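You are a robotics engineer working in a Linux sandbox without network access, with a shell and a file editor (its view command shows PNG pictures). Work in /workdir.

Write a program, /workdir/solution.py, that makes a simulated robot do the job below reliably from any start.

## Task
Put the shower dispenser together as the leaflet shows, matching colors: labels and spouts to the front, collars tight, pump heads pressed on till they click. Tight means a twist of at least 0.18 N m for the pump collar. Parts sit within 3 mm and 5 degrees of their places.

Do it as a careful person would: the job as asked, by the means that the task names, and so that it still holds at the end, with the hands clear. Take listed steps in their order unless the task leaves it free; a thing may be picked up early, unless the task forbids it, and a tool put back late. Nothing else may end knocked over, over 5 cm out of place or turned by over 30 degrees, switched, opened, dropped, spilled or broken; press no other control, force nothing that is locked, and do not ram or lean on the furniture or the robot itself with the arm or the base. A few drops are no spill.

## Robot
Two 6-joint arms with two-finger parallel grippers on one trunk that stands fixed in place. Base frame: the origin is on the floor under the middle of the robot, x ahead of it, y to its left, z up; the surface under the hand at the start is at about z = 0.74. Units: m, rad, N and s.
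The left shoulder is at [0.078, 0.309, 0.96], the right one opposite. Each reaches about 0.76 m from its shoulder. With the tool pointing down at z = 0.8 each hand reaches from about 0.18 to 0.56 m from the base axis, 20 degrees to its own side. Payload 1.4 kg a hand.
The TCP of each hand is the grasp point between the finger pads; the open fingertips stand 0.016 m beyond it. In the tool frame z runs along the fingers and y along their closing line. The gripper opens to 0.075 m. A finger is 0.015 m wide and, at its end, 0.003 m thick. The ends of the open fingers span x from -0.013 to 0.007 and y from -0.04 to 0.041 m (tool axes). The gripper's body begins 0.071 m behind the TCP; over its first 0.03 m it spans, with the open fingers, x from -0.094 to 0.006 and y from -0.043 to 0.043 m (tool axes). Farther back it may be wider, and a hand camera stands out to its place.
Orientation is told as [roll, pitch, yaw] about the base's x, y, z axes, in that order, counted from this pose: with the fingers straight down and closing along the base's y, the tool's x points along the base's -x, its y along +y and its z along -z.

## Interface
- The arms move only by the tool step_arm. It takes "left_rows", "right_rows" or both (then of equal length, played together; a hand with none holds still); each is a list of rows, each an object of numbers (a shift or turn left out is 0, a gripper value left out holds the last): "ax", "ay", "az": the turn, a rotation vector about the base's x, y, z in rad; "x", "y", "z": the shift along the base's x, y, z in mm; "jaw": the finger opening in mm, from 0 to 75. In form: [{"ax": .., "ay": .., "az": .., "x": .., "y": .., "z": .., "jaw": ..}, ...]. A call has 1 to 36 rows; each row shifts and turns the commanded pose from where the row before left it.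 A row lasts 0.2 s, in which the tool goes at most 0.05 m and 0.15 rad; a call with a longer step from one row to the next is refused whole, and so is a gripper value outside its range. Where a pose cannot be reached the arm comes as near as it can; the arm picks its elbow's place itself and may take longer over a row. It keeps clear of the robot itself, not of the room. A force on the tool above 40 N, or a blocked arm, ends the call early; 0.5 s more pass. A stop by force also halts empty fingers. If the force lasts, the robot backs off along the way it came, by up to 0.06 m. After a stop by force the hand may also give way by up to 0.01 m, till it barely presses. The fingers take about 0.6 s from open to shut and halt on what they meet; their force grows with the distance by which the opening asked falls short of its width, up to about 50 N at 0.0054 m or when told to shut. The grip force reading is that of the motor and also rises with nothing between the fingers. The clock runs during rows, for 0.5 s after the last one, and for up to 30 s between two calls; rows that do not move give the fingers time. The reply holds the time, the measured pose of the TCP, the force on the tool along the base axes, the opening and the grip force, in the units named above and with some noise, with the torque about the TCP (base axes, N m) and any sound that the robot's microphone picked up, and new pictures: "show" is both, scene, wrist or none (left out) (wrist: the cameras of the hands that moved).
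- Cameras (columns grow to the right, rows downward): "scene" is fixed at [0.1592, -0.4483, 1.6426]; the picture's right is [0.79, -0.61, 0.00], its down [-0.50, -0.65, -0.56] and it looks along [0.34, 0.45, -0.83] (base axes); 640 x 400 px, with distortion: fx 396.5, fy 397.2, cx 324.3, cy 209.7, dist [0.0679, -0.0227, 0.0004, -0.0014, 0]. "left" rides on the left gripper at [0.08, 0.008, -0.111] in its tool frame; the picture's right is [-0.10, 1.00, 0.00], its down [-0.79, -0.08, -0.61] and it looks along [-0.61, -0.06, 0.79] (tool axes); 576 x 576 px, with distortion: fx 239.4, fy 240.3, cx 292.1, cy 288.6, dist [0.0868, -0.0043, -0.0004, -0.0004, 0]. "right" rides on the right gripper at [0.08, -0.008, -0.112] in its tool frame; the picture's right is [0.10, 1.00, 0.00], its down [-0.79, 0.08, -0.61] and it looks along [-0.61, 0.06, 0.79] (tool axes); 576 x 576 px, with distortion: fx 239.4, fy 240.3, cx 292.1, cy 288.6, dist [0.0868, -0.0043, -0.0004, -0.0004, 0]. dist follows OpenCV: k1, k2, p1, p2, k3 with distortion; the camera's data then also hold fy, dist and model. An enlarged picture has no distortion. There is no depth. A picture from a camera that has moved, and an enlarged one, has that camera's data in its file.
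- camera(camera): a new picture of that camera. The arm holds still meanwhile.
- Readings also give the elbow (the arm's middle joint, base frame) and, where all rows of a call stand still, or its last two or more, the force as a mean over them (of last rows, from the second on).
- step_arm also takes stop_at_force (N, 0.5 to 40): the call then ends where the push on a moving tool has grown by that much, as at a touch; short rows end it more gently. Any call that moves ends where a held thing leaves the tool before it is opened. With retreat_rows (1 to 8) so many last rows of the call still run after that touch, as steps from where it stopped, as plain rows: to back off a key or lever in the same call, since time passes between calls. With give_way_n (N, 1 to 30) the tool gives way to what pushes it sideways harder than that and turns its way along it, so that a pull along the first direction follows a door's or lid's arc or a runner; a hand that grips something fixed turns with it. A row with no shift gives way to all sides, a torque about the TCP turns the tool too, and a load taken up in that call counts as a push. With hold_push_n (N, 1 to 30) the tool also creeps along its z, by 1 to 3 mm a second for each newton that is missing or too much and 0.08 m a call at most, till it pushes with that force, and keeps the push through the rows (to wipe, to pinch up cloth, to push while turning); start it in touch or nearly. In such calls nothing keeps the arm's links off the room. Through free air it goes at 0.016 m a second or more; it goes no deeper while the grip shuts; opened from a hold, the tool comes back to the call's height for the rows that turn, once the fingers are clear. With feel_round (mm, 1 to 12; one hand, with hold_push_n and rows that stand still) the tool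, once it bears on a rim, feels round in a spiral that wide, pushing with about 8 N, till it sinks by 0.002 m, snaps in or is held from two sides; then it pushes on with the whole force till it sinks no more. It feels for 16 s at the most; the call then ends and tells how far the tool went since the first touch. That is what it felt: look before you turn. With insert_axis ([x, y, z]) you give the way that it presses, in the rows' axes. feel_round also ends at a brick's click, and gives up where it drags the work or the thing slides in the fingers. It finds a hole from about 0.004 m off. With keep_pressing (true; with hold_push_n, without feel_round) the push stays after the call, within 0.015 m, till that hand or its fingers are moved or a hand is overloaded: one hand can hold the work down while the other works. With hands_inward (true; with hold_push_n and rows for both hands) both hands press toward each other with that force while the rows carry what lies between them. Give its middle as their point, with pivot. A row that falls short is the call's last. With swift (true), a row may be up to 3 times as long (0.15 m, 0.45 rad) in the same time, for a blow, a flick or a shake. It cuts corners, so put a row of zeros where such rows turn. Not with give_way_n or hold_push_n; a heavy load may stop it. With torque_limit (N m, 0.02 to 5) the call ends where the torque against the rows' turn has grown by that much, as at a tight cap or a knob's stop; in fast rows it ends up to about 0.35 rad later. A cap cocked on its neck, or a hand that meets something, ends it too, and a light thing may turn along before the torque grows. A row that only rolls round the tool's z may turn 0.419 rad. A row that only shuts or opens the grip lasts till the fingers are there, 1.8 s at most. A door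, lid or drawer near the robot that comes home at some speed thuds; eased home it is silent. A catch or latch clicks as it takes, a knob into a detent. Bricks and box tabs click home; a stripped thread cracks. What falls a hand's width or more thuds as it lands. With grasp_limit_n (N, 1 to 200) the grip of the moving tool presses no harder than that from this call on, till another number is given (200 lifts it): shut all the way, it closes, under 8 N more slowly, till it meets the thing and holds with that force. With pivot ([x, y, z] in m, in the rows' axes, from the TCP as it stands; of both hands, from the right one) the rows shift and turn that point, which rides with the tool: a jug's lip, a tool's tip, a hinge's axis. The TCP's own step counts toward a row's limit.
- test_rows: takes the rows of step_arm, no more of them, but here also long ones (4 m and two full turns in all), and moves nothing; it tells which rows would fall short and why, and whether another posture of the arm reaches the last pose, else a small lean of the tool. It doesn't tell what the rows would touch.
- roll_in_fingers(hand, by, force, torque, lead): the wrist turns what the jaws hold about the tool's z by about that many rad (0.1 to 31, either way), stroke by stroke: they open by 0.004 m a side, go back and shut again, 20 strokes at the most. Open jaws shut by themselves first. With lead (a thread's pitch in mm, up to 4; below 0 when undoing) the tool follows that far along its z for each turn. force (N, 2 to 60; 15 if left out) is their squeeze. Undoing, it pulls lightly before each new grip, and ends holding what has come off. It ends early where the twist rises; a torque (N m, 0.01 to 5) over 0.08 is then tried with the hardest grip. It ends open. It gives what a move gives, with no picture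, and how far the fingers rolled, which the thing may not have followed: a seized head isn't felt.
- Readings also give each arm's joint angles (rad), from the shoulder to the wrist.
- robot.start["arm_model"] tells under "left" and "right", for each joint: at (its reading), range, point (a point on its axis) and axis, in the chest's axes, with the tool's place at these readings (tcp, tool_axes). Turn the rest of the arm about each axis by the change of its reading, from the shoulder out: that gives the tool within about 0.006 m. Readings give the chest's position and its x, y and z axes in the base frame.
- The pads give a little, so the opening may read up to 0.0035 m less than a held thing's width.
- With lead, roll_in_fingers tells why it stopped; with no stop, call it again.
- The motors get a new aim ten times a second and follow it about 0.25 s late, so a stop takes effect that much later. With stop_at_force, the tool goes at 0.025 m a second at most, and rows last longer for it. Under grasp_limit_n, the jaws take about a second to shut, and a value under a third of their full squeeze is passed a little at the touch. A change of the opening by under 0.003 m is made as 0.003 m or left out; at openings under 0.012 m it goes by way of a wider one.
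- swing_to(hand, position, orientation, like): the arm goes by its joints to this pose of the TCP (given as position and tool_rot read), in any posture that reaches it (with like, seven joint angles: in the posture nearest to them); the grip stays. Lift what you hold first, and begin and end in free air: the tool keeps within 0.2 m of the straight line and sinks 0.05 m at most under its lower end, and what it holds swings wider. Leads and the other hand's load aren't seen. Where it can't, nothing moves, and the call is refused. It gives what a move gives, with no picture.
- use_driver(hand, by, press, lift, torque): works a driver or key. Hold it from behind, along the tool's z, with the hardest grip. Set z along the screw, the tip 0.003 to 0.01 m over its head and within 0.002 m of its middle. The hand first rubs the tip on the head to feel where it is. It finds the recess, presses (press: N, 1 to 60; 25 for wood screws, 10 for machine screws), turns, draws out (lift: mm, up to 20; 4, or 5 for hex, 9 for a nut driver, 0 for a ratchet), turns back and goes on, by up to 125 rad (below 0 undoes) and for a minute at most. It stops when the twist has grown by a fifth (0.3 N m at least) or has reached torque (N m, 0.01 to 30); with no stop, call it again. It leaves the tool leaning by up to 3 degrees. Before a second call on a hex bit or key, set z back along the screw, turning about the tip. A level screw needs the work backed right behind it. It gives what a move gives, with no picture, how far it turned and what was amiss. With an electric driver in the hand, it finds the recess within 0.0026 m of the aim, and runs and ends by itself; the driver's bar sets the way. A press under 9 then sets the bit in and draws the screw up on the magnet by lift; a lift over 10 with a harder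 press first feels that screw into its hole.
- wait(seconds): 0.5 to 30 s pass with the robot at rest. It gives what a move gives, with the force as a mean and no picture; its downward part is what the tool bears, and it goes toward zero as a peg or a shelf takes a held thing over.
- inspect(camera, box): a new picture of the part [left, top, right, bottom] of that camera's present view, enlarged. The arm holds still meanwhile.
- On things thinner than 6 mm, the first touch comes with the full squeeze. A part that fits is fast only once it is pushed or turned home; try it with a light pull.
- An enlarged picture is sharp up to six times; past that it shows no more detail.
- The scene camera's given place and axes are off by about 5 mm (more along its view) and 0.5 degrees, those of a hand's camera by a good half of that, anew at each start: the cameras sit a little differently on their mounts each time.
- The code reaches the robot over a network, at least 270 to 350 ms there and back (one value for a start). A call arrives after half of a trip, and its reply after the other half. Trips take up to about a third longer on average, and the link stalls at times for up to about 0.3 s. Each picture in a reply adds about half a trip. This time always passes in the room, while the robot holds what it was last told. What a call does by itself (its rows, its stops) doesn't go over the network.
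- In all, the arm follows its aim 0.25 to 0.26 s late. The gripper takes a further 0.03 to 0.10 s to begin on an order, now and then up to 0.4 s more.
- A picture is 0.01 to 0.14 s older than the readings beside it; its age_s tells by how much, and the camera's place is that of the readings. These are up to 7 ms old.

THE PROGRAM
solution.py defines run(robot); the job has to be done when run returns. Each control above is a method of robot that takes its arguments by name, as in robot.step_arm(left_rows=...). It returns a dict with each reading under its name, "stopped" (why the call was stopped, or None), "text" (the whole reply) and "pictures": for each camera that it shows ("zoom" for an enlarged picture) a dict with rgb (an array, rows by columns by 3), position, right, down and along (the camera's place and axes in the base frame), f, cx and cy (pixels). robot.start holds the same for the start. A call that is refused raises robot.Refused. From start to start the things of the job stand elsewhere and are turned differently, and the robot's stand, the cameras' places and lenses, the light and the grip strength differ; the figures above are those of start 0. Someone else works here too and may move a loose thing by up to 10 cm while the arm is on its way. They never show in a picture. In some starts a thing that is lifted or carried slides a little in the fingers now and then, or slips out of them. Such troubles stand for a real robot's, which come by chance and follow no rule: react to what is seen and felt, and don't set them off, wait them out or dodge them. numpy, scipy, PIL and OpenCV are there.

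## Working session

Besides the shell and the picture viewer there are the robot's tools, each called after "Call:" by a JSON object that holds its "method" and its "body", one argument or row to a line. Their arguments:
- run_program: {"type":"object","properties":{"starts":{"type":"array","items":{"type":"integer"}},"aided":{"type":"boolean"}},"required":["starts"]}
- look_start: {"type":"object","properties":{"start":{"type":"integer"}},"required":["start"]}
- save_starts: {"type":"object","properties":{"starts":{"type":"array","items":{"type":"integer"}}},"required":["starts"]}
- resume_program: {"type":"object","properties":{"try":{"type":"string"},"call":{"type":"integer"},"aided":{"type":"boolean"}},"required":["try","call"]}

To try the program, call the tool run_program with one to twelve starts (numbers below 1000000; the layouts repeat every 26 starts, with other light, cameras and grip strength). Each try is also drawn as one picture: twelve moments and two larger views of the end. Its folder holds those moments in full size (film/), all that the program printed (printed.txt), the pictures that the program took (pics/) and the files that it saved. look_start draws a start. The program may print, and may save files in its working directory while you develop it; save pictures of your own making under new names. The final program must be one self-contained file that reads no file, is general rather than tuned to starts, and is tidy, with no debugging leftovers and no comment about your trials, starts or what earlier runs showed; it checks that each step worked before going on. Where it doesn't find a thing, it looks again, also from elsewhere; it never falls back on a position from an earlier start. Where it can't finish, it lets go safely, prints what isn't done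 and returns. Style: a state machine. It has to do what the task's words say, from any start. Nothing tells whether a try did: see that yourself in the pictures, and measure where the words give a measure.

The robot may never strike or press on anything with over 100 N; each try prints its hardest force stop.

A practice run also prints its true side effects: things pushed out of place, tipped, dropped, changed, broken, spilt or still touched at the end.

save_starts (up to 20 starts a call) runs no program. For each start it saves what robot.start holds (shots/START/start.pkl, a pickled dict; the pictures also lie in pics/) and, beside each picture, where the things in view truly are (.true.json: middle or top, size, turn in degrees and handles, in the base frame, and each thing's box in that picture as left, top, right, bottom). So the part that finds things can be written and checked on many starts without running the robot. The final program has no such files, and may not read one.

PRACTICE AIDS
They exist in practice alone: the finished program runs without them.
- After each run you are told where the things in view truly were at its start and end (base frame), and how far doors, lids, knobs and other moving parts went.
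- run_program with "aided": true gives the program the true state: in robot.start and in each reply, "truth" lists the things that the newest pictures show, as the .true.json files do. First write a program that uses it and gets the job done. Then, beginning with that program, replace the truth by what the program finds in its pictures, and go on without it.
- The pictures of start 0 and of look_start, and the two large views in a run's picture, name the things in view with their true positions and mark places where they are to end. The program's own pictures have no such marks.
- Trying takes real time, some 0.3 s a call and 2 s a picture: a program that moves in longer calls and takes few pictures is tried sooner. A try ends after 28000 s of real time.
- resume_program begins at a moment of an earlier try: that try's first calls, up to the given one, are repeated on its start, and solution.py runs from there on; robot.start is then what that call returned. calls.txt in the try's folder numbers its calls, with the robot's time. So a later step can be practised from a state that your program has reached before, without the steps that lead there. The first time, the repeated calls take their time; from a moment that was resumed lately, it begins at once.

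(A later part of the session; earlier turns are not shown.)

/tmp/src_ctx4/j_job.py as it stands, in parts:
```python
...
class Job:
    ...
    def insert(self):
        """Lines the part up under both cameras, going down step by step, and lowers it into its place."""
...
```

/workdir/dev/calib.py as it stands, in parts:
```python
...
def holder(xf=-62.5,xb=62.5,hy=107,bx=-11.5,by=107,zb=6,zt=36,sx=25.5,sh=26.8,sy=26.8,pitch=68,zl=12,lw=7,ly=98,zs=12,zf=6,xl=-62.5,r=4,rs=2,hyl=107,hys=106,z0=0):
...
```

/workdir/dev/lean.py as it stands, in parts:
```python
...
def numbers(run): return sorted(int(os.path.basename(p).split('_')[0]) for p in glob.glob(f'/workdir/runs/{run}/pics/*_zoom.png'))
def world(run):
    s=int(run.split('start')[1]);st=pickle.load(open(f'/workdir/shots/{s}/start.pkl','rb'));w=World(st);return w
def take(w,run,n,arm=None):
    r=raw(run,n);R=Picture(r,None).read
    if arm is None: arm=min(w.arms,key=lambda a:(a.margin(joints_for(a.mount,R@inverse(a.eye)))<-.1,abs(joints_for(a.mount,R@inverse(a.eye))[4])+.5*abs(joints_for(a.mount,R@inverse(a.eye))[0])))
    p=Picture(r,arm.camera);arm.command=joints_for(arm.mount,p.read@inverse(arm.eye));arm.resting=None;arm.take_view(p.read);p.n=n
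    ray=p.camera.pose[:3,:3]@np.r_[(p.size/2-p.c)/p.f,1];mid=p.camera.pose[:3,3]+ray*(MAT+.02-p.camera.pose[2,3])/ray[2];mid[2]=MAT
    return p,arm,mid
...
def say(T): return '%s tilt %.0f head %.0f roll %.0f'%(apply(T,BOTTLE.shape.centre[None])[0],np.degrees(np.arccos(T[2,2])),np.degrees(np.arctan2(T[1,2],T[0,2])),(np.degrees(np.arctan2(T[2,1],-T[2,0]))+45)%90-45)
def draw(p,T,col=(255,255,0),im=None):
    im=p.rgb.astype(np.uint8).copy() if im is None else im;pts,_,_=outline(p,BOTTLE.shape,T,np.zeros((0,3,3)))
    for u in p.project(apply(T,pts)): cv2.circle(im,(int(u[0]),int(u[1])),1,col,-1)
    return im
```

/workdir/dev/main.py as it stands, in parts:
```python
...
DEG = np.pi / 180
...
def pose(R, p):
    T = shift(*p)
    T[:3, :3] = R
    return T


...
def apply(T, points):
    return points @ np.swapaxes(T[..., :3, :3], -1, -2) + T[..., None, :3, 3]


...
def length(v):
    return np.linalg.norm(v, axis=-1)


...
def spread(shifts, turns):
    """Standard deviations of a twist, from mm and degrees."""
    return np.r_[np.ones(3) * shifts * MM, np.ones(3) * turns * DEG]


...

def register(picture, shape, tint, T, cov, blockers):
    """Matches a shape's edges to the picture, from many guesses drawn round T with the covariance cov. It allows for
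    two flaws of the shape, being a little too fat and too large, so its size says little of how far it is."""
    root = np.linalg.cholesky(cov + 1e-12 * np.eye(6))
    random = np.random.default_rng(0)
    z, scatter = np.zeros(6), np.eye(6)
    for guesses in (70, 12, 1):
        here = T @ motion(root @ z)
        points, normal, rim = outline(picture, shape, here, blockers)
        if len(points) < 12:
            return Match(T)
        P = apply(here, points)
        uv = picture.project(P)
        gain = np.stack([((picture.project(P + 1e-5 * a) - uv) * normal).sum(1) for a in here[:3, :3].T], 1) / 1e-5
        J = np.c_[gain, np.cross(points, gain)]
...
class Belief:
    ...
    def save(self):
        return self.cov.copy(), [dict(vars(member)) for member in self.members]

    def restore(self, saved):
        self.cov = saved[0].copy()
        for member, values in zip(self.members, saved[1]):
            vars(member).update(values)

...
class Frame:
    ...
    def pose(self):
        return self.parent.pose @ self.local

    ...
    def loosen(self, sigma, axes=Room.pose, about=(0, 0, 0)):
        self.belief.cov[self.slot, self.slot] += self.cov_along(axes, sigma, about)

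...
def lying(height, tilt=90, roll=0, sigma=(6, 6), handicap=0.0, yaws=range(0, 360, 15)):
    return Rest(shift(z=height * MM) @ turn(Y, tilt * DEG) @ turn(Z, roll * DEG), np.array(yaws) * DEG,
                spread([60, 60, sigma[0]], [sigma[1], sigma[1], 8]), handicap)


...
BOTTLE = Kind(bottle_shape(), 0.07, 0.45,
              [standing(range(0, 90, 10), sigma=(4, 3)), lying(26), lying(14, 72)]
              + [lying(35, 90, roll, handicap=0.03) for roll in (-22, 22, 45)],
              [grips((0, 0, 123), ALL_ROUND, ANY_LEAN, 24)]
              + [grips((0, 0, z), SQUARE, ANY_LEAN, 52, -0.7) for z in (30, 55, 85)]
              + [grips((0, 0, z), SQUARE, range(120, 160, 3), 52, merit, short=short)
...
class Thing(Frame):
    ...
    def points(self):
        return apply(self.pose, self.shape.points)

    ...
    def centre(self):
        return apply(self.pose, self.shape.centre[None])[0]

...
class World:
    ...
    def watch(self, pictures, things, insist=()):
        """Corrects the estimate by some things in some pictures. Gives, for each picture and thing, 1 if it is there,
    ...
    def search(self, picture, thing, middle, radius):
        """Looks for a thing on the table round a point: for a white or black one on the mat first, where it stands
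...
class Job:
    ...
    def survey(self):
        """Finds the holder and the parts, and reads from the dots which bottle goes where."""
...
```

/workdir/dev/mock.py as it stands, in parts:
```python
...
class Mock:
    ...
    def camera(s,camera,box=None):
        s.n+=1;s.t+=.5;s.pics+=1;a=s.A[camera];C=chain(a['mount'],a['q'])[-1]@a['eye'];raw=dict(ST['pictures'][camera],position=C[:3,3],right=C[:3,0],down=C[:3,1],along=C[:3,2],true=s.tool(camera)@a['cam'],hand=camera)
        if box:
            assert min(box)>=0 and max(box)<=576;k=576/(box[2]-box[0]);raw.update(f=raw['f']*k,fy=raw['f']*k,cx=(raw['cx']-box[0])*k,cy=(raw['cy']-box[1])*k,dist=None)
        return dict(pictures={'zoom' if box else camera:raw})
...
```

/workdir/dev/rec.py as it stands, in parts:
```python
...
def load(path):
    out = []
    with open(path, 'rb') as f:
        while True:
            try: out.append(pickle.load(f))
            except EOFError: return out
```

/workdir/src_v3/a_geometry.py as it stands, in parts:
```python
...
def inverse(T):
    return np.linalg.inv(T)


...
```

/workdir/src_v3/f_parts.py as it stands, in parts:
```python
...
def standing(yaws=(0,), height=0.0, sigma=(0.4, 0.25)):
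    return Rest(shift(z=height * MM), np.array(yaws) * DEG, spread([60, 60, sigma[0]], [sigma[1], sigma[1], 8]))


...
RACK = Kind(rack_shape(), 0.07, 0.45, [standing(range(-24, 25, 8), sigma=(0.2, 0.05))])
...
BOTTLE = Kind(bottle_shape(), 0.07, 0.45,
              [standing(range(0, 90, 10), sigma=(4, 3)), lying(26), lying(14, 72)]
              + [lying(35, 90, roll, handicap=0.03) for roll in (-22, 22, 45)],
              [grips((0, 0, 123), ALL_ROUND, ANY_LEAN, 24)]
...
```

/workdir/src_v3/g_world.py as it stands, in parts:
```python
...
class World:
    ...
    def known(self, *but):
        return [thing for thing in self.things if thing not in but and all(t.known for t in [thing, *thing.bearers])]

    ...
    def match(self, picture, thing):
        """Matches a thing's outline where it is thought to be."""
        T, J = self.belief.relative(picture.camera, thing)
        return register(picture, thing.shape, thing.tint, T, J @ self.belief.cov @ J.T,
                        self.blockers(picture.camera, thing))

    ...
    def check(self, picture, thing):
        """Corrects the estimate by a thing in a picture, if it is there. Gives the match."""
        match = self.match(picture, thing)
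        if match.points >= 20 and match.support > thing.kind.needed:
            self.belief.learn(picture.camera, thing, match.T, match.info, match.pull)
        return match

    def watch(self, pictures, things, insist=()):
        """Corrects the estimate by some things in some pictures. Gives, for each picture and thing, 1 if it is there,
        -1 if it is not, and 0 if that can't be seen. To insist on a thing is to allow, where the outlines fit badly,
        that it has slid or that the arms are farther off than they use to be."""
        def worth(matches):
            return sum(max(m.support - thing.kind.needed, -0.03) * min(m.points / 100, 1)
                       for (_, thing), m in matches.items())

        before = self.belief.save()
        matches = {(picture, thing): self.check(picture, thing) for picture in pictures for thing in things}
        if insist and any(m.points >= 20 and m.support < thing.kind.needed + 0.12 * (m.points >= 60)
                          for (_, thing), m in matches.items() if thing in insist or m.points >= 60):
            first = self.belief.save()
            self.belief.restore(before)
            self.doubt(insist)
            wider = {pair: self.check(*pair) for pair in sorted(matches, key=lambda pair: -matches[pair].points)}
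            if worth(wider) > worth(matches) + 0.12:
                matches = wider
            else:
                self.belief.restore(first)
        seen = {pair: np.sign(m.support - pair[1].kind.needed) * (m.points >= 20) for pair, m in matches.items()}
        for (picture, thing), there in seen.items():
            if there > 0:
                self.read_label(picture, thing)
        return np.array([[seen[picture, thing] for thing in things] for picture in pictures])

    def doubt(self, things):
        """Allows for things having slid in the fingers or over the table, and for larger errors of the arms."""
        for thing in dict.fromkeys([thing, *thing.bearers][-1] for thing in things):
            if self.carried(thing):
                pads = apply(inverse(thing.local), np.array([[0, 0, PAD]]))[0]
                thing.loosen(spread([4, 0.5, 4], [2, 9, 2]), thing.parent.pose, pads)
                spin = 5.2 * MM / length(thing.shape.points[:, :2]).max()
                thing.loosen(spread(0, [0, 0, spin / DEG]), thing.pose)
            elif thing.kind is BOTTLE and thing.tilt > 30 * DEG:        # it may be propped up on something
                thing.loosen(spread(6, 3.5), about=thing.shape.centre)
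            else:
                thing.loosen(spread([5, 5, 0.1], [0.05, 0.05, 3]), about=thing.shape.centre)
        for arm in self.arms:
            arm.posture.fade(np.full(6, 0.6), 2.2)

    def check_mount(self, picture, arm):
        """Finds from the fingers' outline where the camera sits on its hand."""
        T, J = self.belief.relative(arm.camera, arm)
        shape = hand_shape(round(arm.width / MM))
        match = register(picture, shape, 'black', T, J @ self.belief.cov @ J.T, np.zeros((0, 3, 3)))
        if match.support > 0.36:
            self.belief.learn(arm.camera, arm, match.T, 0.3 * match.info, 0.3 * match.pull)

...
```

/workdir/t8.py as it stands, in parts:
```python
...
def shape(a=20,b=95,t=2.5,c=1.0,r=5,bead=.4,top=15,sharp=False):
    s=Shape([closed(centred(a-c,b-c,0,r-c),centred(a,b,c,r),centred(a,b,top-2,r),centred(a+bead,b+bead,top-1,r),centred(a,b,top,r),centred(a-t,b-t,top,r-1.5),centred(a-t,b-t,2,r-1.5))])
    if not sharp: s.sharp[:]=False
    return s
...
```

```bash
cd /workdir; grep -n "MAT\b.*=\|TABLE.*=" src/b_shapes.py src/a_geometry.py | head; grep -n "def bottle_shape" -A10 src/b_shapes.py; cat src/d_belief.py; cat shots/1115/pics/000_scene.true.json | python3 -c "
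import json,sys
d=json.load(sys.stdin)
for t in (d if isinstance(d,list) else d.get('things',d)):
    if 'conditioner' in str(t): print(t)"; cat dev/harness.py | head -20
```

```text
src/a_geometry.py:20:TABLE, MAT = 0.740, 0.748
88:def bottle_shape():
89-    body = closed(*[centred(h, h, z, r) for h, z, r in ((24.5, 0, 3.3), (25.6, 0.4, 4), (26, 1.5, 4.3), (26, 103, 4.3),
90-                                                        (25.2, 105.3, 4), (23.5, SHOULDER, 3.3))])
91-    neck = lathe((12, SHOULDER), (12, 118), (12.4, 119.5), (12.4, 127), (11.4, NECK_TOP), (8.4, NECK_TOP), (8.4, 107))
92-    return Shape([body, neck])
93-
94-
95-def pump_shape():
96-    return Shape([lathe((0, 0), (1.3, 0), (2.45, 2.5), (2.45, 67), steps=12),
97-                  lathe((2.45, 67), (7.05, 77), (7.05, FLANGE)),
98-                  lathe((7.05, FLANGE), (11.45, FLANGE), (11.45, 111), (7, 111)),
# ------------------------------------------------------------------------------------------------- the estimate

class Belief:
    """A Kalman filter over the small errors of everything that is estimated, six numbers for each."""

    def __init__(self):
        self.cov = np.zeros((0, 0))
        self.members = []

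    def add(self, member, sigma):
        self.cov = np.pad(self.cov, (0, 6))
        self.cov[-6:, -6:] = np.diag(sigma ** 2)
        self.members.append(member)
        return slice(len(self.cov) - 6, len(self.cov))

    def save(self):
        return self.cov.copy(), [dict(vars(member)) for member in self.members]

    def restore(self, saved):
        self.cov = saved[0].copy()
        for member, values in zip(self.members, saved[1]):
            vars(member).update(values)

    def relative(self, a, b):
        """The pose of frame b in frame a, and how the errors twist it."""
        return inverse(a.pose) @ b.pose, adjoint(inverse(b.pose)) @ (b.jacobian() - a.jacobian())

    def learn(self, a, b, T, info, pull=0.0):
        """Takes in a measurement of the pose of frame b in frame a."""
        x = np.zeros(len(self.cov))
        for _ in range(3):
            now, J = self.relative(a, b)
            gain = self.cov @ J.T @ np.linalg.inv(np.eye(6) + info @ J @ self.cov @ J.T)
            step = gain @ (pull - info @ (twist_of(inverse(T) @ now) - J @ x)) - x
            x += step
            for member in self.members:
                member.correct(step[member.slot])
        self.cov -= gain @ (info @ J @ self.cov)
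        self.cov = (self.cov + self.cov.T) / 2


class JointErrors:
    def __init__(self, belief, sigma):
        self.belief, self.sigma, self.value = belief, sigma, np.zeros(6)
        self.slot = belief.add(self, sigma)

    def correct(self, step):
        self.value = self.value + step

    def fade(self, kept, times=1.0):
        """Keeps only this share of what is known of each error; the rest may be so many times as large as usual."""
        cov = self.belief.cov
        self.value = self.value * kept
        cov[self.slot] *= kept[:, None]
        cov[:, self.slot] *= kept
        cov[self.slot, self.slot] += np.diag((times * self.sigma) ** 2 * (1 - kept ** 2))


class Room:
    """The frame that all others hang on."""
    pose = np.eye(4)

    @staticmethod
    def jacobian():
        return 0.0


class Frame:
    """An estimated pose that rides on a parent frame."""

    def __init__(self, belief, parent, local, sigma):
        self.belief, self.parent, self.local = belief, parent, local
        self.slot = belief.add(self, sigma)

    @property
    def pose(self):
        return self.parent.pose @ self.local

    def jacobian(self):
        J = np.zeros((6, len(self.belief.cov)))
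        J[:, self.slot] = adjoint(self.pose)
        return J + self.parent.jacobian()

    def correct(self, step):
        self.local = self.local @ motion(step)

    def cov_along(self, axes, sigma, about=(0, 0, 0)):
        """The covariance of a twist whose deviations are given along other axes, about a point of this frame."""
        A = adjoint(pose(self.pose[:3, :3].T @ axes[:3, :3], about))
        return (A * sigma ** 2) @ A.T

    def loosen(self, sigma, axes=Room.pose, about=(0, 0, 0)):
        self.belief.cov[self.slot, self.slot] += self.cov_along(axes, sigma, about)

    def restart(self, parent, T, sigma, about=(0, 0, 0)):
        """Forgets what was known, and takes the frame to be at the pose T."""
        self.parent, self.local = parent, inverse(parent.pose) @ T
        self.belief.cov[self.slot] = self.belief.cov[:, self.slot] = 0
        self.loosen(sigma, about=about)

    def hang_on(self, parent):
        """Lets the frame ride on another parent from now on, with all that is known of it."""
        self.local, J = self.belief.relative(parent, self)
        self.parent = parent
        cov = self.belief.cov
        cov[self.slot] = J @ cov
        cov[:, self.slot] = cov @ J.T

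    def rename(self, change):
        """Turns the frame within its thing, by one of the thing's symmetries."""
        A, cov = adjoint(inverse(change)), self.belief.cov
        self.local = self.local @ change
        cov[self.slot] = A @ cov[self.slot]
        cov[:, self.slot] = cov[:, self.slot] @ A.T


{'name': 'square conditioner bottle', 'centre': [0.661, 0.27, 0.794], 'size': [0.052, 0.052, 0.129], 'yaw': -173.0, 'tilt': 65, 'foot_top_z': [0.738, 0.851], 'box': [326, 94, 383, 129]}
"""development wrapper: recording, checkpoints, logging"""
import sys,os,pickle,time,io,traceback
sys.path.insert(0,'/workdir/dev')
import importlib;sys.modules['main']=importlib.import_module(os.environ.get('MAIN','main'))
import main as M
from main import *
from rec import Rec
np.set_printoptions(precision=2,suppress=True,linewidth=200)
SHARED={k:v for k,v in vars(M).items() if isinstance(v,Kind)}
SHARED.update({k+'.shape':v.shape for k,v in list(SHARED.items())})
class P(pickle.Pickler):
    def persistent_id(s,o):
        if isinstance(o,Rec) or type(o).__name__=='Mock': return 'robot'
        if isinstance(o,(Kind,Shape)):
            for k,v in SHARED.items():
                if v is o: return k
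class U(pickle.Unpickler):
    robot=None
    def persistent_load(s,k): return s.robot if k=='robot' else SHARED[k]
def dumps(o):
```

```bash
cd /workdir; cat > /tmp/l5.py <<'E'
import sys;sys.path.insert(0,'/workdir/dev')
from lean import *
import main as M
variant=sys.argv[1]
base=BOTTLE.rests
if variant=='B': BOTTLE.rests=[base[0],base[1],lying(24,70,0,(3,5))]+[lying(28,65,r,(3,5),0.01) for r in (-15,15)]+base[3:]
if variant=='C': BOTTLE.rests=[base[0],base[1],lying(25,68,0,(3,6))]+base[3:]
CASES=[('030_start1115',19,135,143,[.661,.27,.794],0),('028_start1068',31,139,196,[.665,.451,.785],0),('028_start1089',21,100,200,[.661,.27,.794],0)]
for run,last,a,z,C,_ in CASES:
    C=np.array(C)
    w=survey(run,last);b=w.bottles[1];left=w.arms[0]
    tr=json.load(open('/workdir/shots/%s/pics/000_scene.true.json'%run.split('start')[1]));tr=tr if isinstance(tr,list) else tr['things']
    off=w.bottles[0].centre-[t['centre'] for t in tr if 'shampoo' in t['name']][0];off[2]=0
    print(run,b.known,say(b.pose),'truth',C+off)
    for t in w.things:
        if t not in(w.holder,w.rack,b): t.known=False
    for n in [n for n in numbers(run) if a<=n<=z]:
        p,arm,mid=take(w,run,n,left);d=length(p.camera.pose[:3,3]-C)
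        if length((mid-C)[:2])>.09: continue
        if d>.28:
            k=b.known;b.known=False;r=w.search(p,b,mid,.18);b.known=k or r;print(n,'far',r,say(b.pose) if r else '','low %.3f'%b.points[:,2].min() if r else '')
        elif b.known:
            b.loosen(spread([2,2,.1],[.1,.1,2]),about=b.shape.centre);r=w.watch([p],[b],[b]);print(n,'   near',r[0,0],say(b.pose),'low %.3f'%b.points[:,2].min())
E
(OMP_NUM_THREADS=1 python3 /tmp/l5.py A | grep -v found > /tmp/A.txt &  OMP_NUM_THREADS=1 python3 /tmp/l5.py B | grep -v found > /tmp/B.txt; wait); paste <(cut -c1-85 /tmp/A.txt | awk '{printf "%-86s\n",$0}') <(cut -c1-95 /tmp/B.txt)
```

```text
030_start1115 True [0.693 0.276 0.783] tilt 62 head -27 roll 9 truth [0.679 0.272 0.7 	030_start1115 True [0.676 0.272 0.797] tilt 64 head -25 roll 15 truth [0.675 0.273 0.794]
137    near -1.0 [0.693 0.276 0.783] tilt 62 head -27 roll 9 low 0.727                	137    near 1.0 [0.678 0.274 0.796] tilt 64 head -25 roll 14 low 0.740
139 far True [0.706 0.255 0.768] tilt 64 head -25 roll 15 low 0.712                   	139 far True [0.685 0.272 0.794] tilt 61 head -25 roll 10 low 0.736
140 far True [0.705 0.253 0.769] tilt 64 head -24 roll 14 low 0.713                   	140 far True [0.685 0.272 0.794] tilt 62 head -25 roll 10 low 0.738
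143    near -1.0 [0.705 0.253 0.769] tilt 64 head -24 roll 14 low 0.713               	143    near -1.0 [0.685 0.272 0.794] tilt 62 head -25 roll 10 low 0.738
028_start1068 False [0.    0.    0.065] tilt 0 head 0 roll 0 truth [0.65  0.451 0.785 	028_start1068 True [0.654 0.452 0.785] tilt 70 head 1 roll -0 truth [0.651 0.45  0.785]
141 far True [0.664 0.449 0.775] tilt 66 head 2 roll 2 low 0.724                      	139    near 1.0 [0.654 0.453 0.785] tilt 70 head 1 roll -0 low 0.738
146    near -1.0 [0.664 0.449 0.775] tilt 66 head 2 roll 2 low 0.724                  	141 far True [0.667 0.449 0.783] tilt 66 head 2 roll 2 low 0.732
148 far False                                                                         	146    near -1.0 [0.667 0.449 0.783] tilt 66 head 2 roll 2 low 0.732
151    near 1.0 [0.655 0.452 0.782] tilt 70 head 0 roll 0 low 0.736                   	148 far True [0.666 0.45  0.784] tilt 66 head 2 roll 2 low 0.733
153 far False                                                                         	151    near -1.0 [0.666 0.45  0.784] tilt 66 head 2 roll 2 low 0.733
160    near 1.0 [0.653 0.452 0.784] tilt 70 head 1 roll -1 low 0.738                  	153 far True [0.666 0.45  0.784] tilt 66 head 2 roll 1 low 0.733
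164    near 1.0 [0.653 0.452 0.785] tilt 70 head 1 roll -1 low 0.738                  	160    near -1.0 [0.666 0.45  0.784] tilt 66 head 2 roll 1 low 0.733
166 far False                                                                         	164    near -1.0 [0.666 0.45  0.784] tilt 66 head 2 roll 1 low 0.733
174 far True [0.663 0.448 0.775] tilt 67 head 2 roll 1 low 0.725                      	166 far True [0.665 0.45  0.784] tilt 66 head 2 roll 1 low 0.733
179    near 1.0 [0.656 0.453 0.783] tilt 70 head 0 roll 1 low 0.736                   	174 far True [0.666 0.449 0.784] tilt 66 head 2 roll 2 low 0.733
181 far True [0.661 0.447 0.773] tilt 67 head 2 roll 1 low 0.724                      	179    near 1.0 [0.659 0.453 0.789] tilt 69 head 0 roll 1 low 0.742
188 far True [0.663 0.447 0.774] tilt 67 head 2 roll 2 low 0.724                      	181 far True [0.666 0.449 0.784] tilt 66 head 2 roll 1 low 0.734
195    near -1.0 [0.663 0.447 0.774] tilt 67 head 2 roll 2 low 0.724                  	188 far True [0.667 0.448 0.784] tilt 66 head 2 roll 2 low 0.733
028_start1089 False [0.    0.    0.065] tilt 0 head 0 roll 0 truth [0.668 0.271 0.794 	195    near -1.0 [0.667 0.448 0.784] tilt 66 head 2 roll 2 low 0.733
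	028_start1089 True [0.67  0.267 0.795] tilt 65 head -25 roll 15 truth [0.669 0.269 0.794]
	141    near 1.0 [0.676 0.263 0.795] tilt 65 head -25 roll 15 low 0.739
	143    near -1.0 [0.676 0.263 0.795] tilt 65 head -25 roll 15 low 0.739
	147    near 1.0 [0.678 0.265 0.795] tilt 65 head -25 roll 15 low 0.739
	149    near -1.0 [0.678 0.265 0.795] tilt 65 head -25 roll 15 low 0.739
	155    near 1.0 [0.673 0.266 0.795] tilt 65 head -24 roll 15 low 0.739
```

```bash
cd /workdir; sed -e 's/^for run,last/ims=[]\nfor run,last/' /tmp/l5.py > /tmp/l6.py; cat >> /tmp/l6.py <<'E'
        else: continue
        if d<=.28 or n in (139,141,148):
            m=w.match(p,b);im=draw(p,m.T,im=draw(p,inverse(p.camera.pose)@b.pose,(255,0,0)));cv2.putText(im,'%s %d %.2f'%(run[-4:],n,m.support),(10,30),0,1,(0,255,0),2);ims.append(im)
ims=[cv2.resize(i,(380,380),interpolation=cv2.INTER_AREA) for i in ims];ims+=[ims[0]*0]*(-len(ims)%6)
cv2.imwrite('/workdir/v/a.png',np.vstack([np.hstack(ims[i:i+6]) for i in range(0,len(ims),6)])[...,::-1])
E
python3 /tmp/l6.py B > /dev/null
```

```text
(no output)
```

View /workdir/v/a.png

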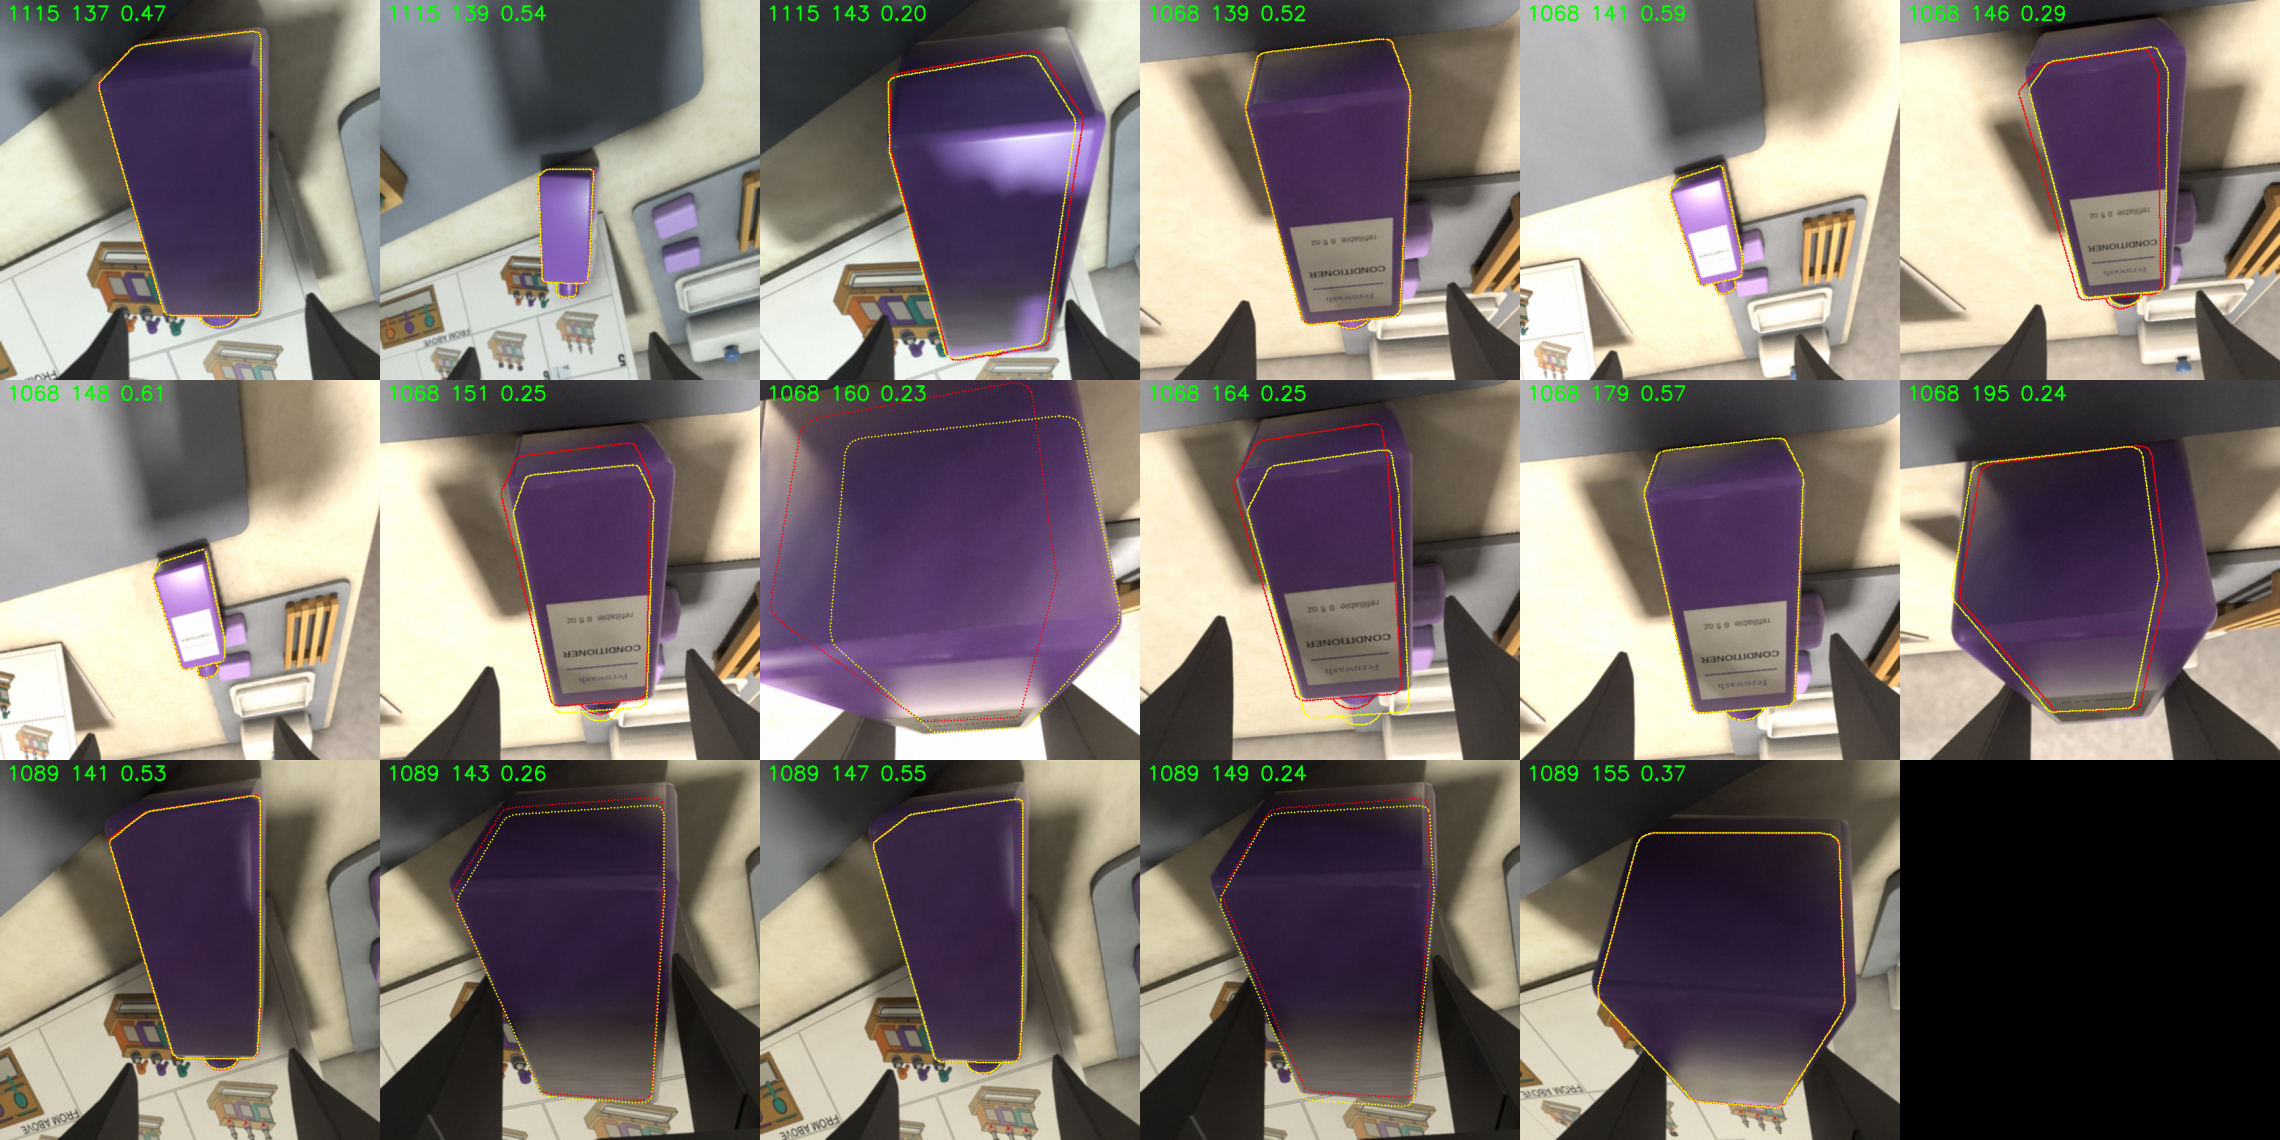

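```bash
cd /workdir; cat > /tmp/l7.py <<'E'
import sys;sys.path.insert(0,'/workdir/dev')
from lean import *
import main as M, inspect
base=BOTTLE.rests
BOTTLE.rests=[base[0],base[1],lying(24,70,0,(3,5))]+[lying(28,65,r,(3,5),0.01) for r in (-15,15)]+base[3:]
src=inspect.getsource(M.register)
def variant(g):
    d=dict(vars(M));exec(src.replace('(70, 12, 1)',g),d);return d['register']
REG={'70':M.register,'300':variant('(300, 12, 1)'),'70x2':variant('(70, 70, 12, 1)')}
CASES=[('030_start1115',19,135,143,[.661,.27,.794],0),('028_start1068',31,139,196,[.665,.451,.785],0),('028_start1089',21,100,200,[.661,.27,.794],0)]
for run,last,a,z,C,_ in CASES[int(sys.argv[1])::2]:
    C=np.array(C)
    w=survey(run,last);b=w.bottles[1];left=w.arms[0]
    for t in w.things:
        if t not in(w.holder,w.rack,b): t.known=False
    for n in [n for n in numbers(run) if a<=n<=z]:
        p,arm,mid=take(w,run,n,left);d=length(p.camera.pose[:3,3]-C)
        if length((mid-C)[:2])>.09: continue
        if d>.28:
            k=b.known;b.known=False;r=w.search(p,b,mid,.18);b.known=k or r
        elif b.known:
            out=[]
            for key in REG:
                M.register=REG[key]
                for sp in (spread(3,2),spread(6,3.5),spread(9,4),spread(13,5)):
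                    s=w.belief.save();b.loosen(sp,about=b.shape.centre);m=w.match(p,b);w.belief.restore(s)
                    out.append('%.2f(%.0f)'%(m.support,1000*apply(p.camera.pose@m.T,b.shape.centre[None])[0,0]))
                out.append('|')
            M.register=REG['70']
            print(run[-4:],n,'d=%.2f'%d,*out)
E
(OMP_NUM_THREADS=1 python3 /tmp/l7.py 0 | grep -v found > /tmp/A.txt &  OMP_NUM_THREADS=1 python3 /tmp/l7.py 1 | grep -v found > /tmp/B.txt; wait); cat /tmp/A.txt /tmp/B.txt; grep -n "def recover" -A45 src/j_job.py
```

```text
1115 137 d=0.18 0.47(677) 0.44(681) 0.44(681) 0.46(694) | 0.47(677) 0.61(676) 0.46(694) 0.46(694) | 0.46(677) 0.44(682) 0.44(684) 0.46(688) |
1115 143 d=0.14 0.32(680) 0.31(682) 0.38(677) 0.29(677) | 0.21(684) 0.20(687) 0.36(679) 0.25(683) | 0.32(681) 0.31(681) 0.39(678) 0.36(679) |
1089 141 d=0.17 0.56(677) 0.56(677) 0.54(678) 0.56(677) | 0.52(677) 0.55(677) 0.55(677) 0.52(678) | 0.56(677) 0.56(677) 0.52(678) 0.55(677) |
1089 143 d=0.13 0.52(671) 0.52(670) 0.50(670) 0.29(677) | 0.52(671) 0.51(671) 0.52(671) 0.26(677) | 0.52(671) 0.51(671) 0.51(671) 0.25(680) |
1089 147 d=0.17 0.56(677) 0.56(677) 0.56(677) 0.54(679) | 0.53(678) 0.54(679) 0.54(679) 0.53(678) | 0.57(677) 0.56(678) 0.56(677) 0.56(678) |
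1089 149 d=0.14 0.51(671) 0.50(671) 0.26(676) 0.28(675) | 0.50(671) 0.50(671) 0.43(671) 0.28(676) | 0.50(671) 0.50(671) 0.28(673) 0.25(678) |
1089 155 d=0.11 0.36(674) 0.37(674) 0.37(674) 0.36(674) | 0.37(674) 0.37(674) 0.37(674) 0.37(674) | 0.36(674) 0.41(673) 0.41(673) 0.42(673) |
1068 139 d=0.20 0.51(654) 0.51(654) 0.53(653) 0.53(653) | 0.50(653) 0.50(654) 0.51(654) 0.51(654) | 0.51(654) 0.50(654) 0.50(654) 0.50(654) |
1068 146 d=0.18 0.31(669) 0.54(655) 0.43(664) 0.43(664) | 0.41(664) 0.39(666) 0.39(666) 0.39(666) | 0.30(668) 0.43(664) 0.42(664) 0.42(664) |
1068 151 d=0.19 0.49(657) 0.54(656) 0.54(656) 0.54(656) | 0.54(656) 0.54(656) 0.38(669) 0.54(656) | 0.54(656) 0.54(656) 0.54(656) 0.54(656) |
1068 160 d=0.12 0.22(665) 0.26(665) 0.16(667) 0.23(665) | 0.13(669) 0.17(665) 0.16(668) 0.23(665) | 0.22(666) 0.23(668) 0.21(667) 0.24(667) |
1068 164 d=0.20 0.47(657) 0.33(671) 0.33(670) 0.28(677) | 0.51(655) 0.33(671) 0.34(671) 0.33(671) | 0.51(655) 0.34(671) 0.34(671) 0.32(670) |
1068 179 d=0.20 0.57(658) 0.56(658) 0.56(658) 0.56(658) | 0.34(671) 0.37(672) 0.35(671) 0.35(671) | 0.56(658) 0.55(658) 0.55(658) 0.55(658) |
1068 195 d=0.14 0.27(666) 0.27(669) 0.19(655) 0.32(655) | 0.25(664) 0.30(663) 0.22(654) 0.17(654) | 0.28(662) 0.28(668) 0.40(655) 0.41(655) |
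603:    def recover(self):
604-        """Takes stock after a trouble: opens a hand that holds nothing that it can carry, and lifts the hands clear."""
605-        self.troubles += 1
606-        self.setbacks += 1
607-        self.planner.berth = min(self.planner.berth + 0.015, BERTH + 0.045)
608-        if self.troubles > MOST_TROUBLES + 6:
609-            return self.report
610-        if self.step:
611-            self.step.failures += 1
612-            self.step.thing.failed += [self.move] if self.move else []
613-        for arm in self.world.arms:
614-            if arm.held and arm.width < self.move.width - PAD_GIVE:
615-                arm.held.hang_on(Room)
616-                arm.held.known, arm.held = False, None
617-            if arm.adrift:
618-                self.driver.ease(arm)
619-            if arm.held and self.step.stuck:
620-                self.driver.relax(arm)
621-                return self.release
622-            if self.move and arm is self.move.arm and not arm.held and arm.jaw < self.move.width:
623-                self.driver.relax(arm)
624-                self.driver.set_jaw(arm, opening(self.move.width, RELEASE_ROOM), grasp_limit_n=FULL_GRIP)
625-            self.driver.rise(arm)
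626-        return self.choose if self.stages else self.finish if self.spent else self.survey
627-
628-    def review(self):
629-        """Looks at the whole dispenser from both sides. A head or the trough can still be put right."""
630-        world = self.world
631-        steps = list({step.thing: step for step in self.steps if step.thing is not world.holder}.values())
632-        things = [world.holder] + [step.thing for step in steps]
633-        points = np.vstack([thing.points for thing in things])
634-        for thing in things:
635-            thing.loosen(spread(0.7, [0.3, 0.3, 2 if thing.kind is HEAD else 0.3]))
636-        for arm in world.arms:
637-            if self.view(arm, points, -arm.side * 35 * DEG, 40 * DEG, 0.38):
638-                self.look([arm], points, 0.01, *things, insist=things[:1])
639-        for step in steps:
640-            step.done = step.fitted or self.examine(step.thing) and step.fitted
641-            step.failures += 0 if step.done else 3
642-        amiss = {step.thing.kind for step in steps if not step.done}
643-        return self.choose if amiss and amiss <= {HEAD, TROUGH} else self.finish
644-
645-    def finish(self):
646-        """Takes the hands clear."""
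647-        for arm in self.world.arms:
648-            self.go(arm, self.rest_pose(arm), OPEN)
```

```bash
cd /workdir; cp dev/main.py dev/main_v3.py; python3 - <<'E'
def sub(p,old,new):
    s=open(p).read();assert s.count(old)==1,(p,old);open(p,'w').write(s.replace(old,new))
sub('src/f_parts.py','''              [standing(range(0, 90, 10), sigma=(4, 3)), lying(26), lying(14, 72)]
''','''              [standing(range(0, 90, 10), sigma=(4, 3)), lying(26), lying(24, 70, 0, (3, 5))]
              + [lying(28, 65, roll, (3, 5), 0.01) for roll in (-15, 15)]
''')
sub('src/f_parts.py','''    @property
    def bearers(self):
''','''    @property
    def toppled(self):
        """Whether this is a bottle that lies on the table or leans on something."""
        return self.kind is BOTTLE and self.parent is Room and self.tilt > 30 * DEG

    @property
    def bearers(self):
''')
sub('src/g_world.py','''            first = self.belief.save()
            self.belief.restore(before)
            self.doubt(insist)
            wider = {pair: self.check(*pair) for pair in sorted(matches, key=lambda pair: -matches[pair].points)}
            if worth(wider) > worth(matches) + 0.12:
                matches = wider
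            else:
                self.belief.restore(first)
''','''            best, to_beat = self.belief.save(), worth(matches) + 0.12
            for times in (0.5, 1.0, 1.5) if any(thing.toppled for thing in insist) else (1.0,):
                self.belief.restore(before)
                self.doubt(insist, times)
                wider = {pair: self.check(*pair) for pair in sorted(matches, key=lambda pair: -matches[pair].points)}
                if worth(wider) > to_beat:
                    matches, best, to_beat = wider, self.belief.save(), worth(wider)
            self.belief.restore(best)
''')
sub('src/g_world.py','''    def doubt(self, things):
        """Allows for things having slid in the fingers or over the table, and for larger errors of the arms."""
''','''    def doubt(self, things, times):
        """Allows for things having slid in the fingers or over the table, and for larger errors of the arms. A toppled
        bottle may be off in any way, by so many times the usual amount."""
''')
sub('src/g_world.py','''            elif thing.kind is BOTTLE and thing.tilt > 30 * DEG:        # it may be propped up on something
                thing.loosen(spread(6, 3.5), about=thing.shape.centre)
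''','''            elif thing.toppled:
                thing.loosen(times * spread(6, 3.5), about=thing.shape.centre)
''')
E
grep -n "doubt(" src/*.py dev/mock.py; grep -n "hang_on(\|restart(" src/*.py; ./build.sh; awk 'length>120' dev/main.py | wc -l
ls runs | tail -32 | tr '\n' ' '; ls shots | tr '\n' ' '
cat > /tmp/l8.py <<'E'
import sys;sys.path.insert(0,'/workdir/dev')
from lean import *
import io,contextlib
for run in sys.argv[1:]:
    s=run.split('start')[1]
    with contextlib.redirect_stdout(io.StringIO()): w=survey(run,19)
    tr=json.load(open('/workdir/shots/%s/pics/000_scene.true.json'%s));tr=tr if isinstance(tr,list) else tr['things']
    tr=[([t for t in tr if k in t['name']]+[None])[0] for k in ('shampoo','conditioner','body wash')]
    print(s,*['%s'%('  ?  ' if t is None else '  none  ' if not b.known else '%s t%.0f/%s'%(np.round(1000*(b.centre-t['centre'])).astype(int),np.degrees(b.tilt),t.get('tilt',0))) for b,t in zip(w.bottles,tr)],flush=True)
E
R="028_start1067 028_start1077 028_start1080 028_start1068 028_start1089 030_start1094 030_start1113 030_start1115"
(MAIN=main_v3 OMP_NUM_THREADS=1 python3 /tmp/l8.py $R > /tmp/A.txt &  OMP_NUM_THREADS=1 python3 /tmp/l8.py $R > /tmp/B.txt; wait); echo; cat /tmp/A.txt; echo; cat /tmp/B.txt
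```

```text
src/g_world.py:111:                self.doubt(insist, times)
src/g_world.py:122:    def doubt(self, things, times):
src/d_belief.py:95:    def restart(self, parent, T, sigma, about=(0, 0, 0)):
src/d_belief.py:101:    def hang_on(self, parent):
src/g_world.py:195:        thing.restart(Room, T, rest.sigma, thing.shape.centre)
src/j_job.py:167:                thing.restart(bearer, T, spread([1.5, 1.5, 5], [3, 3, 8]))
src/j_job.py:230:            pump.restart(world.rack, world.rack.pose @ slot, spread([1, 1, 0.3], [1, 1, 0.1]), (0, 0, FLANGE * MM))
src/j_job.py:350:        thing.hang_on(arm)
src/j_job.py:488:        thing.hang_on(step.support if move.final else Room)
src/j_job.py:568:                step.thing.restart(step.support, step.nearest_goal, ROCKING[step.thing.kind])
src/j_job.py:615:                arm.held.hang_on(Room)
0
023_start64 023_start79 024_start21 024_start22 024_start23 024_start24 024_start25 025_start1044 025_start1050 025_start1052 025_start1053 025_start1054 025_start1055 026_start79 027_start0 027_start14 027_start2 027_start21 027_start4 027_start7 028_start1067 028_start1068 028_start1073 028_start1077 028_start1080 028_start1089 030_start1092 030_start1094 030_start1097 030_start1109 030_start1113 030_start1115 0 1 10 1067 1068 1077 1080 1089 1094 11 1113 1115 12 2 23 26 27 28 29 3 30 31 32 34 35 36 37 38 4 5 52 53 54 55 56 57 58 6 60 7 8 9 
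1067 [13 -7  1] t0/0 [13 -9  1] t0/0 [ 15 -12   0] t91/90
1077 [ 7 -1 -6] t69/70 [ 1 -1  1] t0/0 [ 2 -2 -2] t1/0
1080 [-6 -1  2] t1/0 [-3 -1 -1] t91/90 [-6 -1  3] t1/0
1068 [-12   1   1] t0/0   none   [-12   1   2] t0/0
1089 [7 1 0] t0/0   none   [ 8  1 -1] t0/0
1094 [-12   0   1] t0/0   none   [-12   1   2] t0/0
1113 [7 0 0] t0/0 [ 8  2 -1] t7/8 [ 6  1 -1] t1/0
1115 [18  2 -1] t0/0 [ 32   6 -11] t62/65 [19  2 -1] t0/0

1067 [13 -7  1] t0/0 [13 -9  1] t0/0 [ 15 -12   0] t91/90
1077 [ 5  2 -3] t70/70 [0 1 2] t0/0 [ 1  0 -1] t1/0
1080 [-6 -1  2] t1/0 [-3 -1 -1] t91/90 [-6 -1  3] t1/0
1068 [-13   1   1] t0/0 [-10   3   0] t70/70 [-12   1   2] t0/0
1089 [ 8 -1  1] t0/0 [ 9 -3  1] t65/65 [ 9 -3  0] t0/0
1094 [-12  13   3] t1/0 [-13  18   5] t69/70 [-10  15   4] t0/0
1113 [7 0 0] t0/0 [ 8  2 -1] t7/8 [ 6  1 -1] t1/0
1115 [14  3  2] t0/0 [15  2  3] t64/65 [15  3  2] t0/0
```

```bash
cd /workdir; cat > /tmp/l9.py <<'E'
import sys;sys.path.insert(0,'/workdir/dev')
from lean import *
run='030_start1094';w=world(run);ims=[]
for k,n in enumerate([n for n in numbers(run) if n<=21]):
    p,arm,mid=take(w,run,n,w.arms[k] if k<2 else None)
    if k<2: w.check_mount(p,arm);continue
    if not w.holder.known: w.search(p,w.holder,mid,.23);continue
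    ts=[t for t in w.known() if length(t.centre-mid)<.27];r=w.watch([p],ts)
    for t in w.bottles+w.heads+[w.rack]:
        if not t.known and (t.kind is RACK)==(arm.side<0): w.search(p,t,mid,.18)
    print(n,arm.name,r[0],[b.centre.round(3) if b.known else None for b in w.bottles],say(w.bottles[1].pose),w.holder.centre)
    im=p.rgb.astype(np.uint8).copy()
    for b in w.bottles:
        if b.known: im=draw(p,inverse(p.camera.pose)@b.pose,im=im)
    ims.append(im)
ims=[cv2.resize(i,(500,500),interpolation=cv2.INTER_AREA) for i in ims];ims+=[ims[0]*0]*(-len(ims)%4)
cv2.imwrite('/workdir/v/a.png',np.vstack([np.hstack(ims[i:i+4]) for i in range(0,len(ims),4)])[...,::-1])
E
(OMP_NUM_THREADS=1 python3 /tmp/l9.py > /tmp/A.txt &  OMP_NUM_THREADS=1 python3 /tmp/l5.py N | grep -v "found\|far" > /tmp/B.txt; wait); cat /tmp/A.txt /tmp/B.txt
```

```text
7 left [1.] [None, None, None] [0.    0.    0.065] tilt 0 head 0 roll 0 [0.476 0.128 0.766]
9 left [1.] [array([0.409, 0.416, 0.812]), None, array([0.496, 0.296, 0.813])] [0.    0.    0.065] tilt 0 head 0 roll 0 [0.474 0.128 0.766]
12 left [ 1.  1. -0. -0. -0.] [array([0.408, 0.435, 0.814]), array([0.645, 0.474, 0.791]), array([0.497, 0.318, 0.815])] [0.645 0.474 0.791] tilt 69 head 2 roll 0 [0.481 0.149 0.766]
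13 left [ 1.  1.  1. -0. -0. -0.] [array([0.409, 0.436, 0.815]), array([0.647, 0.474, 0.79 ]), array([0.499, 0.318, 0.815])] [0.647 0.474 0.79 ] tilt 69 head 2 roll 0 [0.482 0.15  0.766]
16 left [ 1.  1.  1. -0. -0. -0.] [array([0.41 , 0.436, 0.815]), array([0.649, 0.475, 0.79 ]), array([0.5  , 0.319, 0.816])] [0.649 0.475 0.79 ] tilt 69 head 2 roll 0 [0.485 0.15  0.766]
19 right [1. 1.] [array([0.413, 0.43 , 0.815]), array([0.652, 0.469, 0.79 ]), array([0.503, 0.313, 0.816])] [0.652 0.469 0.79 ] tilt 69 head 2 roll -0 [0.487 0.144 0.766]
21 right [] [array([0.413, 0.43 , 0.815]), array([0.652, 0.468, 0.79 ]), array([0.503, 0.313, 0.816])] [0.652 0.468 0.79 ] tilt 69 head 2 roll -0 [0.487 0.143 0.766]
030_start1115 True [0.676 0.272 0.797] tilt 64 head -25 roll 15 truth [0.675 0.273 0.794]
137    near 1.0 [0.678 0.274 0.796] tilt 64 head -25 roll 14 low 0.740
143    near -1.0 [0.685 0.272 0.794] tilt 62 head -25 roll 10 low 0.738
028_start1068 True [0.654 0.452 0.785] tilt 70 head 1 roll -0 truth [0.651 0.45  0.785]
139    near 1.0 [0.654 0.453 0.785] tilt 70 head 1 roll -0 low 0.738
146    near -1.0 [0.667 0.449 0.783] tilt 66 head 2 roll 2 low 0.732
151    near 1.0 [0.658 0.451 0.787] tilt 69 head 0 roll 0 low 0.739
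160    near -1.0 [0.672 0.459 0.79 ] tilt 65 head 2 roll 2 low 0.738
164    near -1.0 [0.672 0.459 0.79 ] tilt 65 head 2 roll 2 low 0.738
179    near 1.0 [0.657 0.463 0.79 ] tilt 69 head 1 roll 1 low 0.742
195    near -1.0 [0.665 0.458 0.784] tilt 66 head 3 roll 2 low 0.733
028_start1089 True [0.67  0.267 0.795] tilt 65 head -25 roll 15 truth [0.669 0.269 0.794]
141    near 1.0 [0.676 0.263 0.795] tilt 65 head -25 roll 15 low 0.739
143    near -1.0 [0.676 0.263 0.795] tilt 65 head -25 roll 15 low 0.739
147    near 1.0 [0.678 0.265 0.795] tilt 65 head -25 roll 15 low 0.739
149    near -1.0 [0.678 0.265 0.795] tilt 65 head -25 roll 15 low 0.739
155    near 1.0 [0.673 0.266 0.795] tilt 65 head -24 roll 15 low 0.739
```

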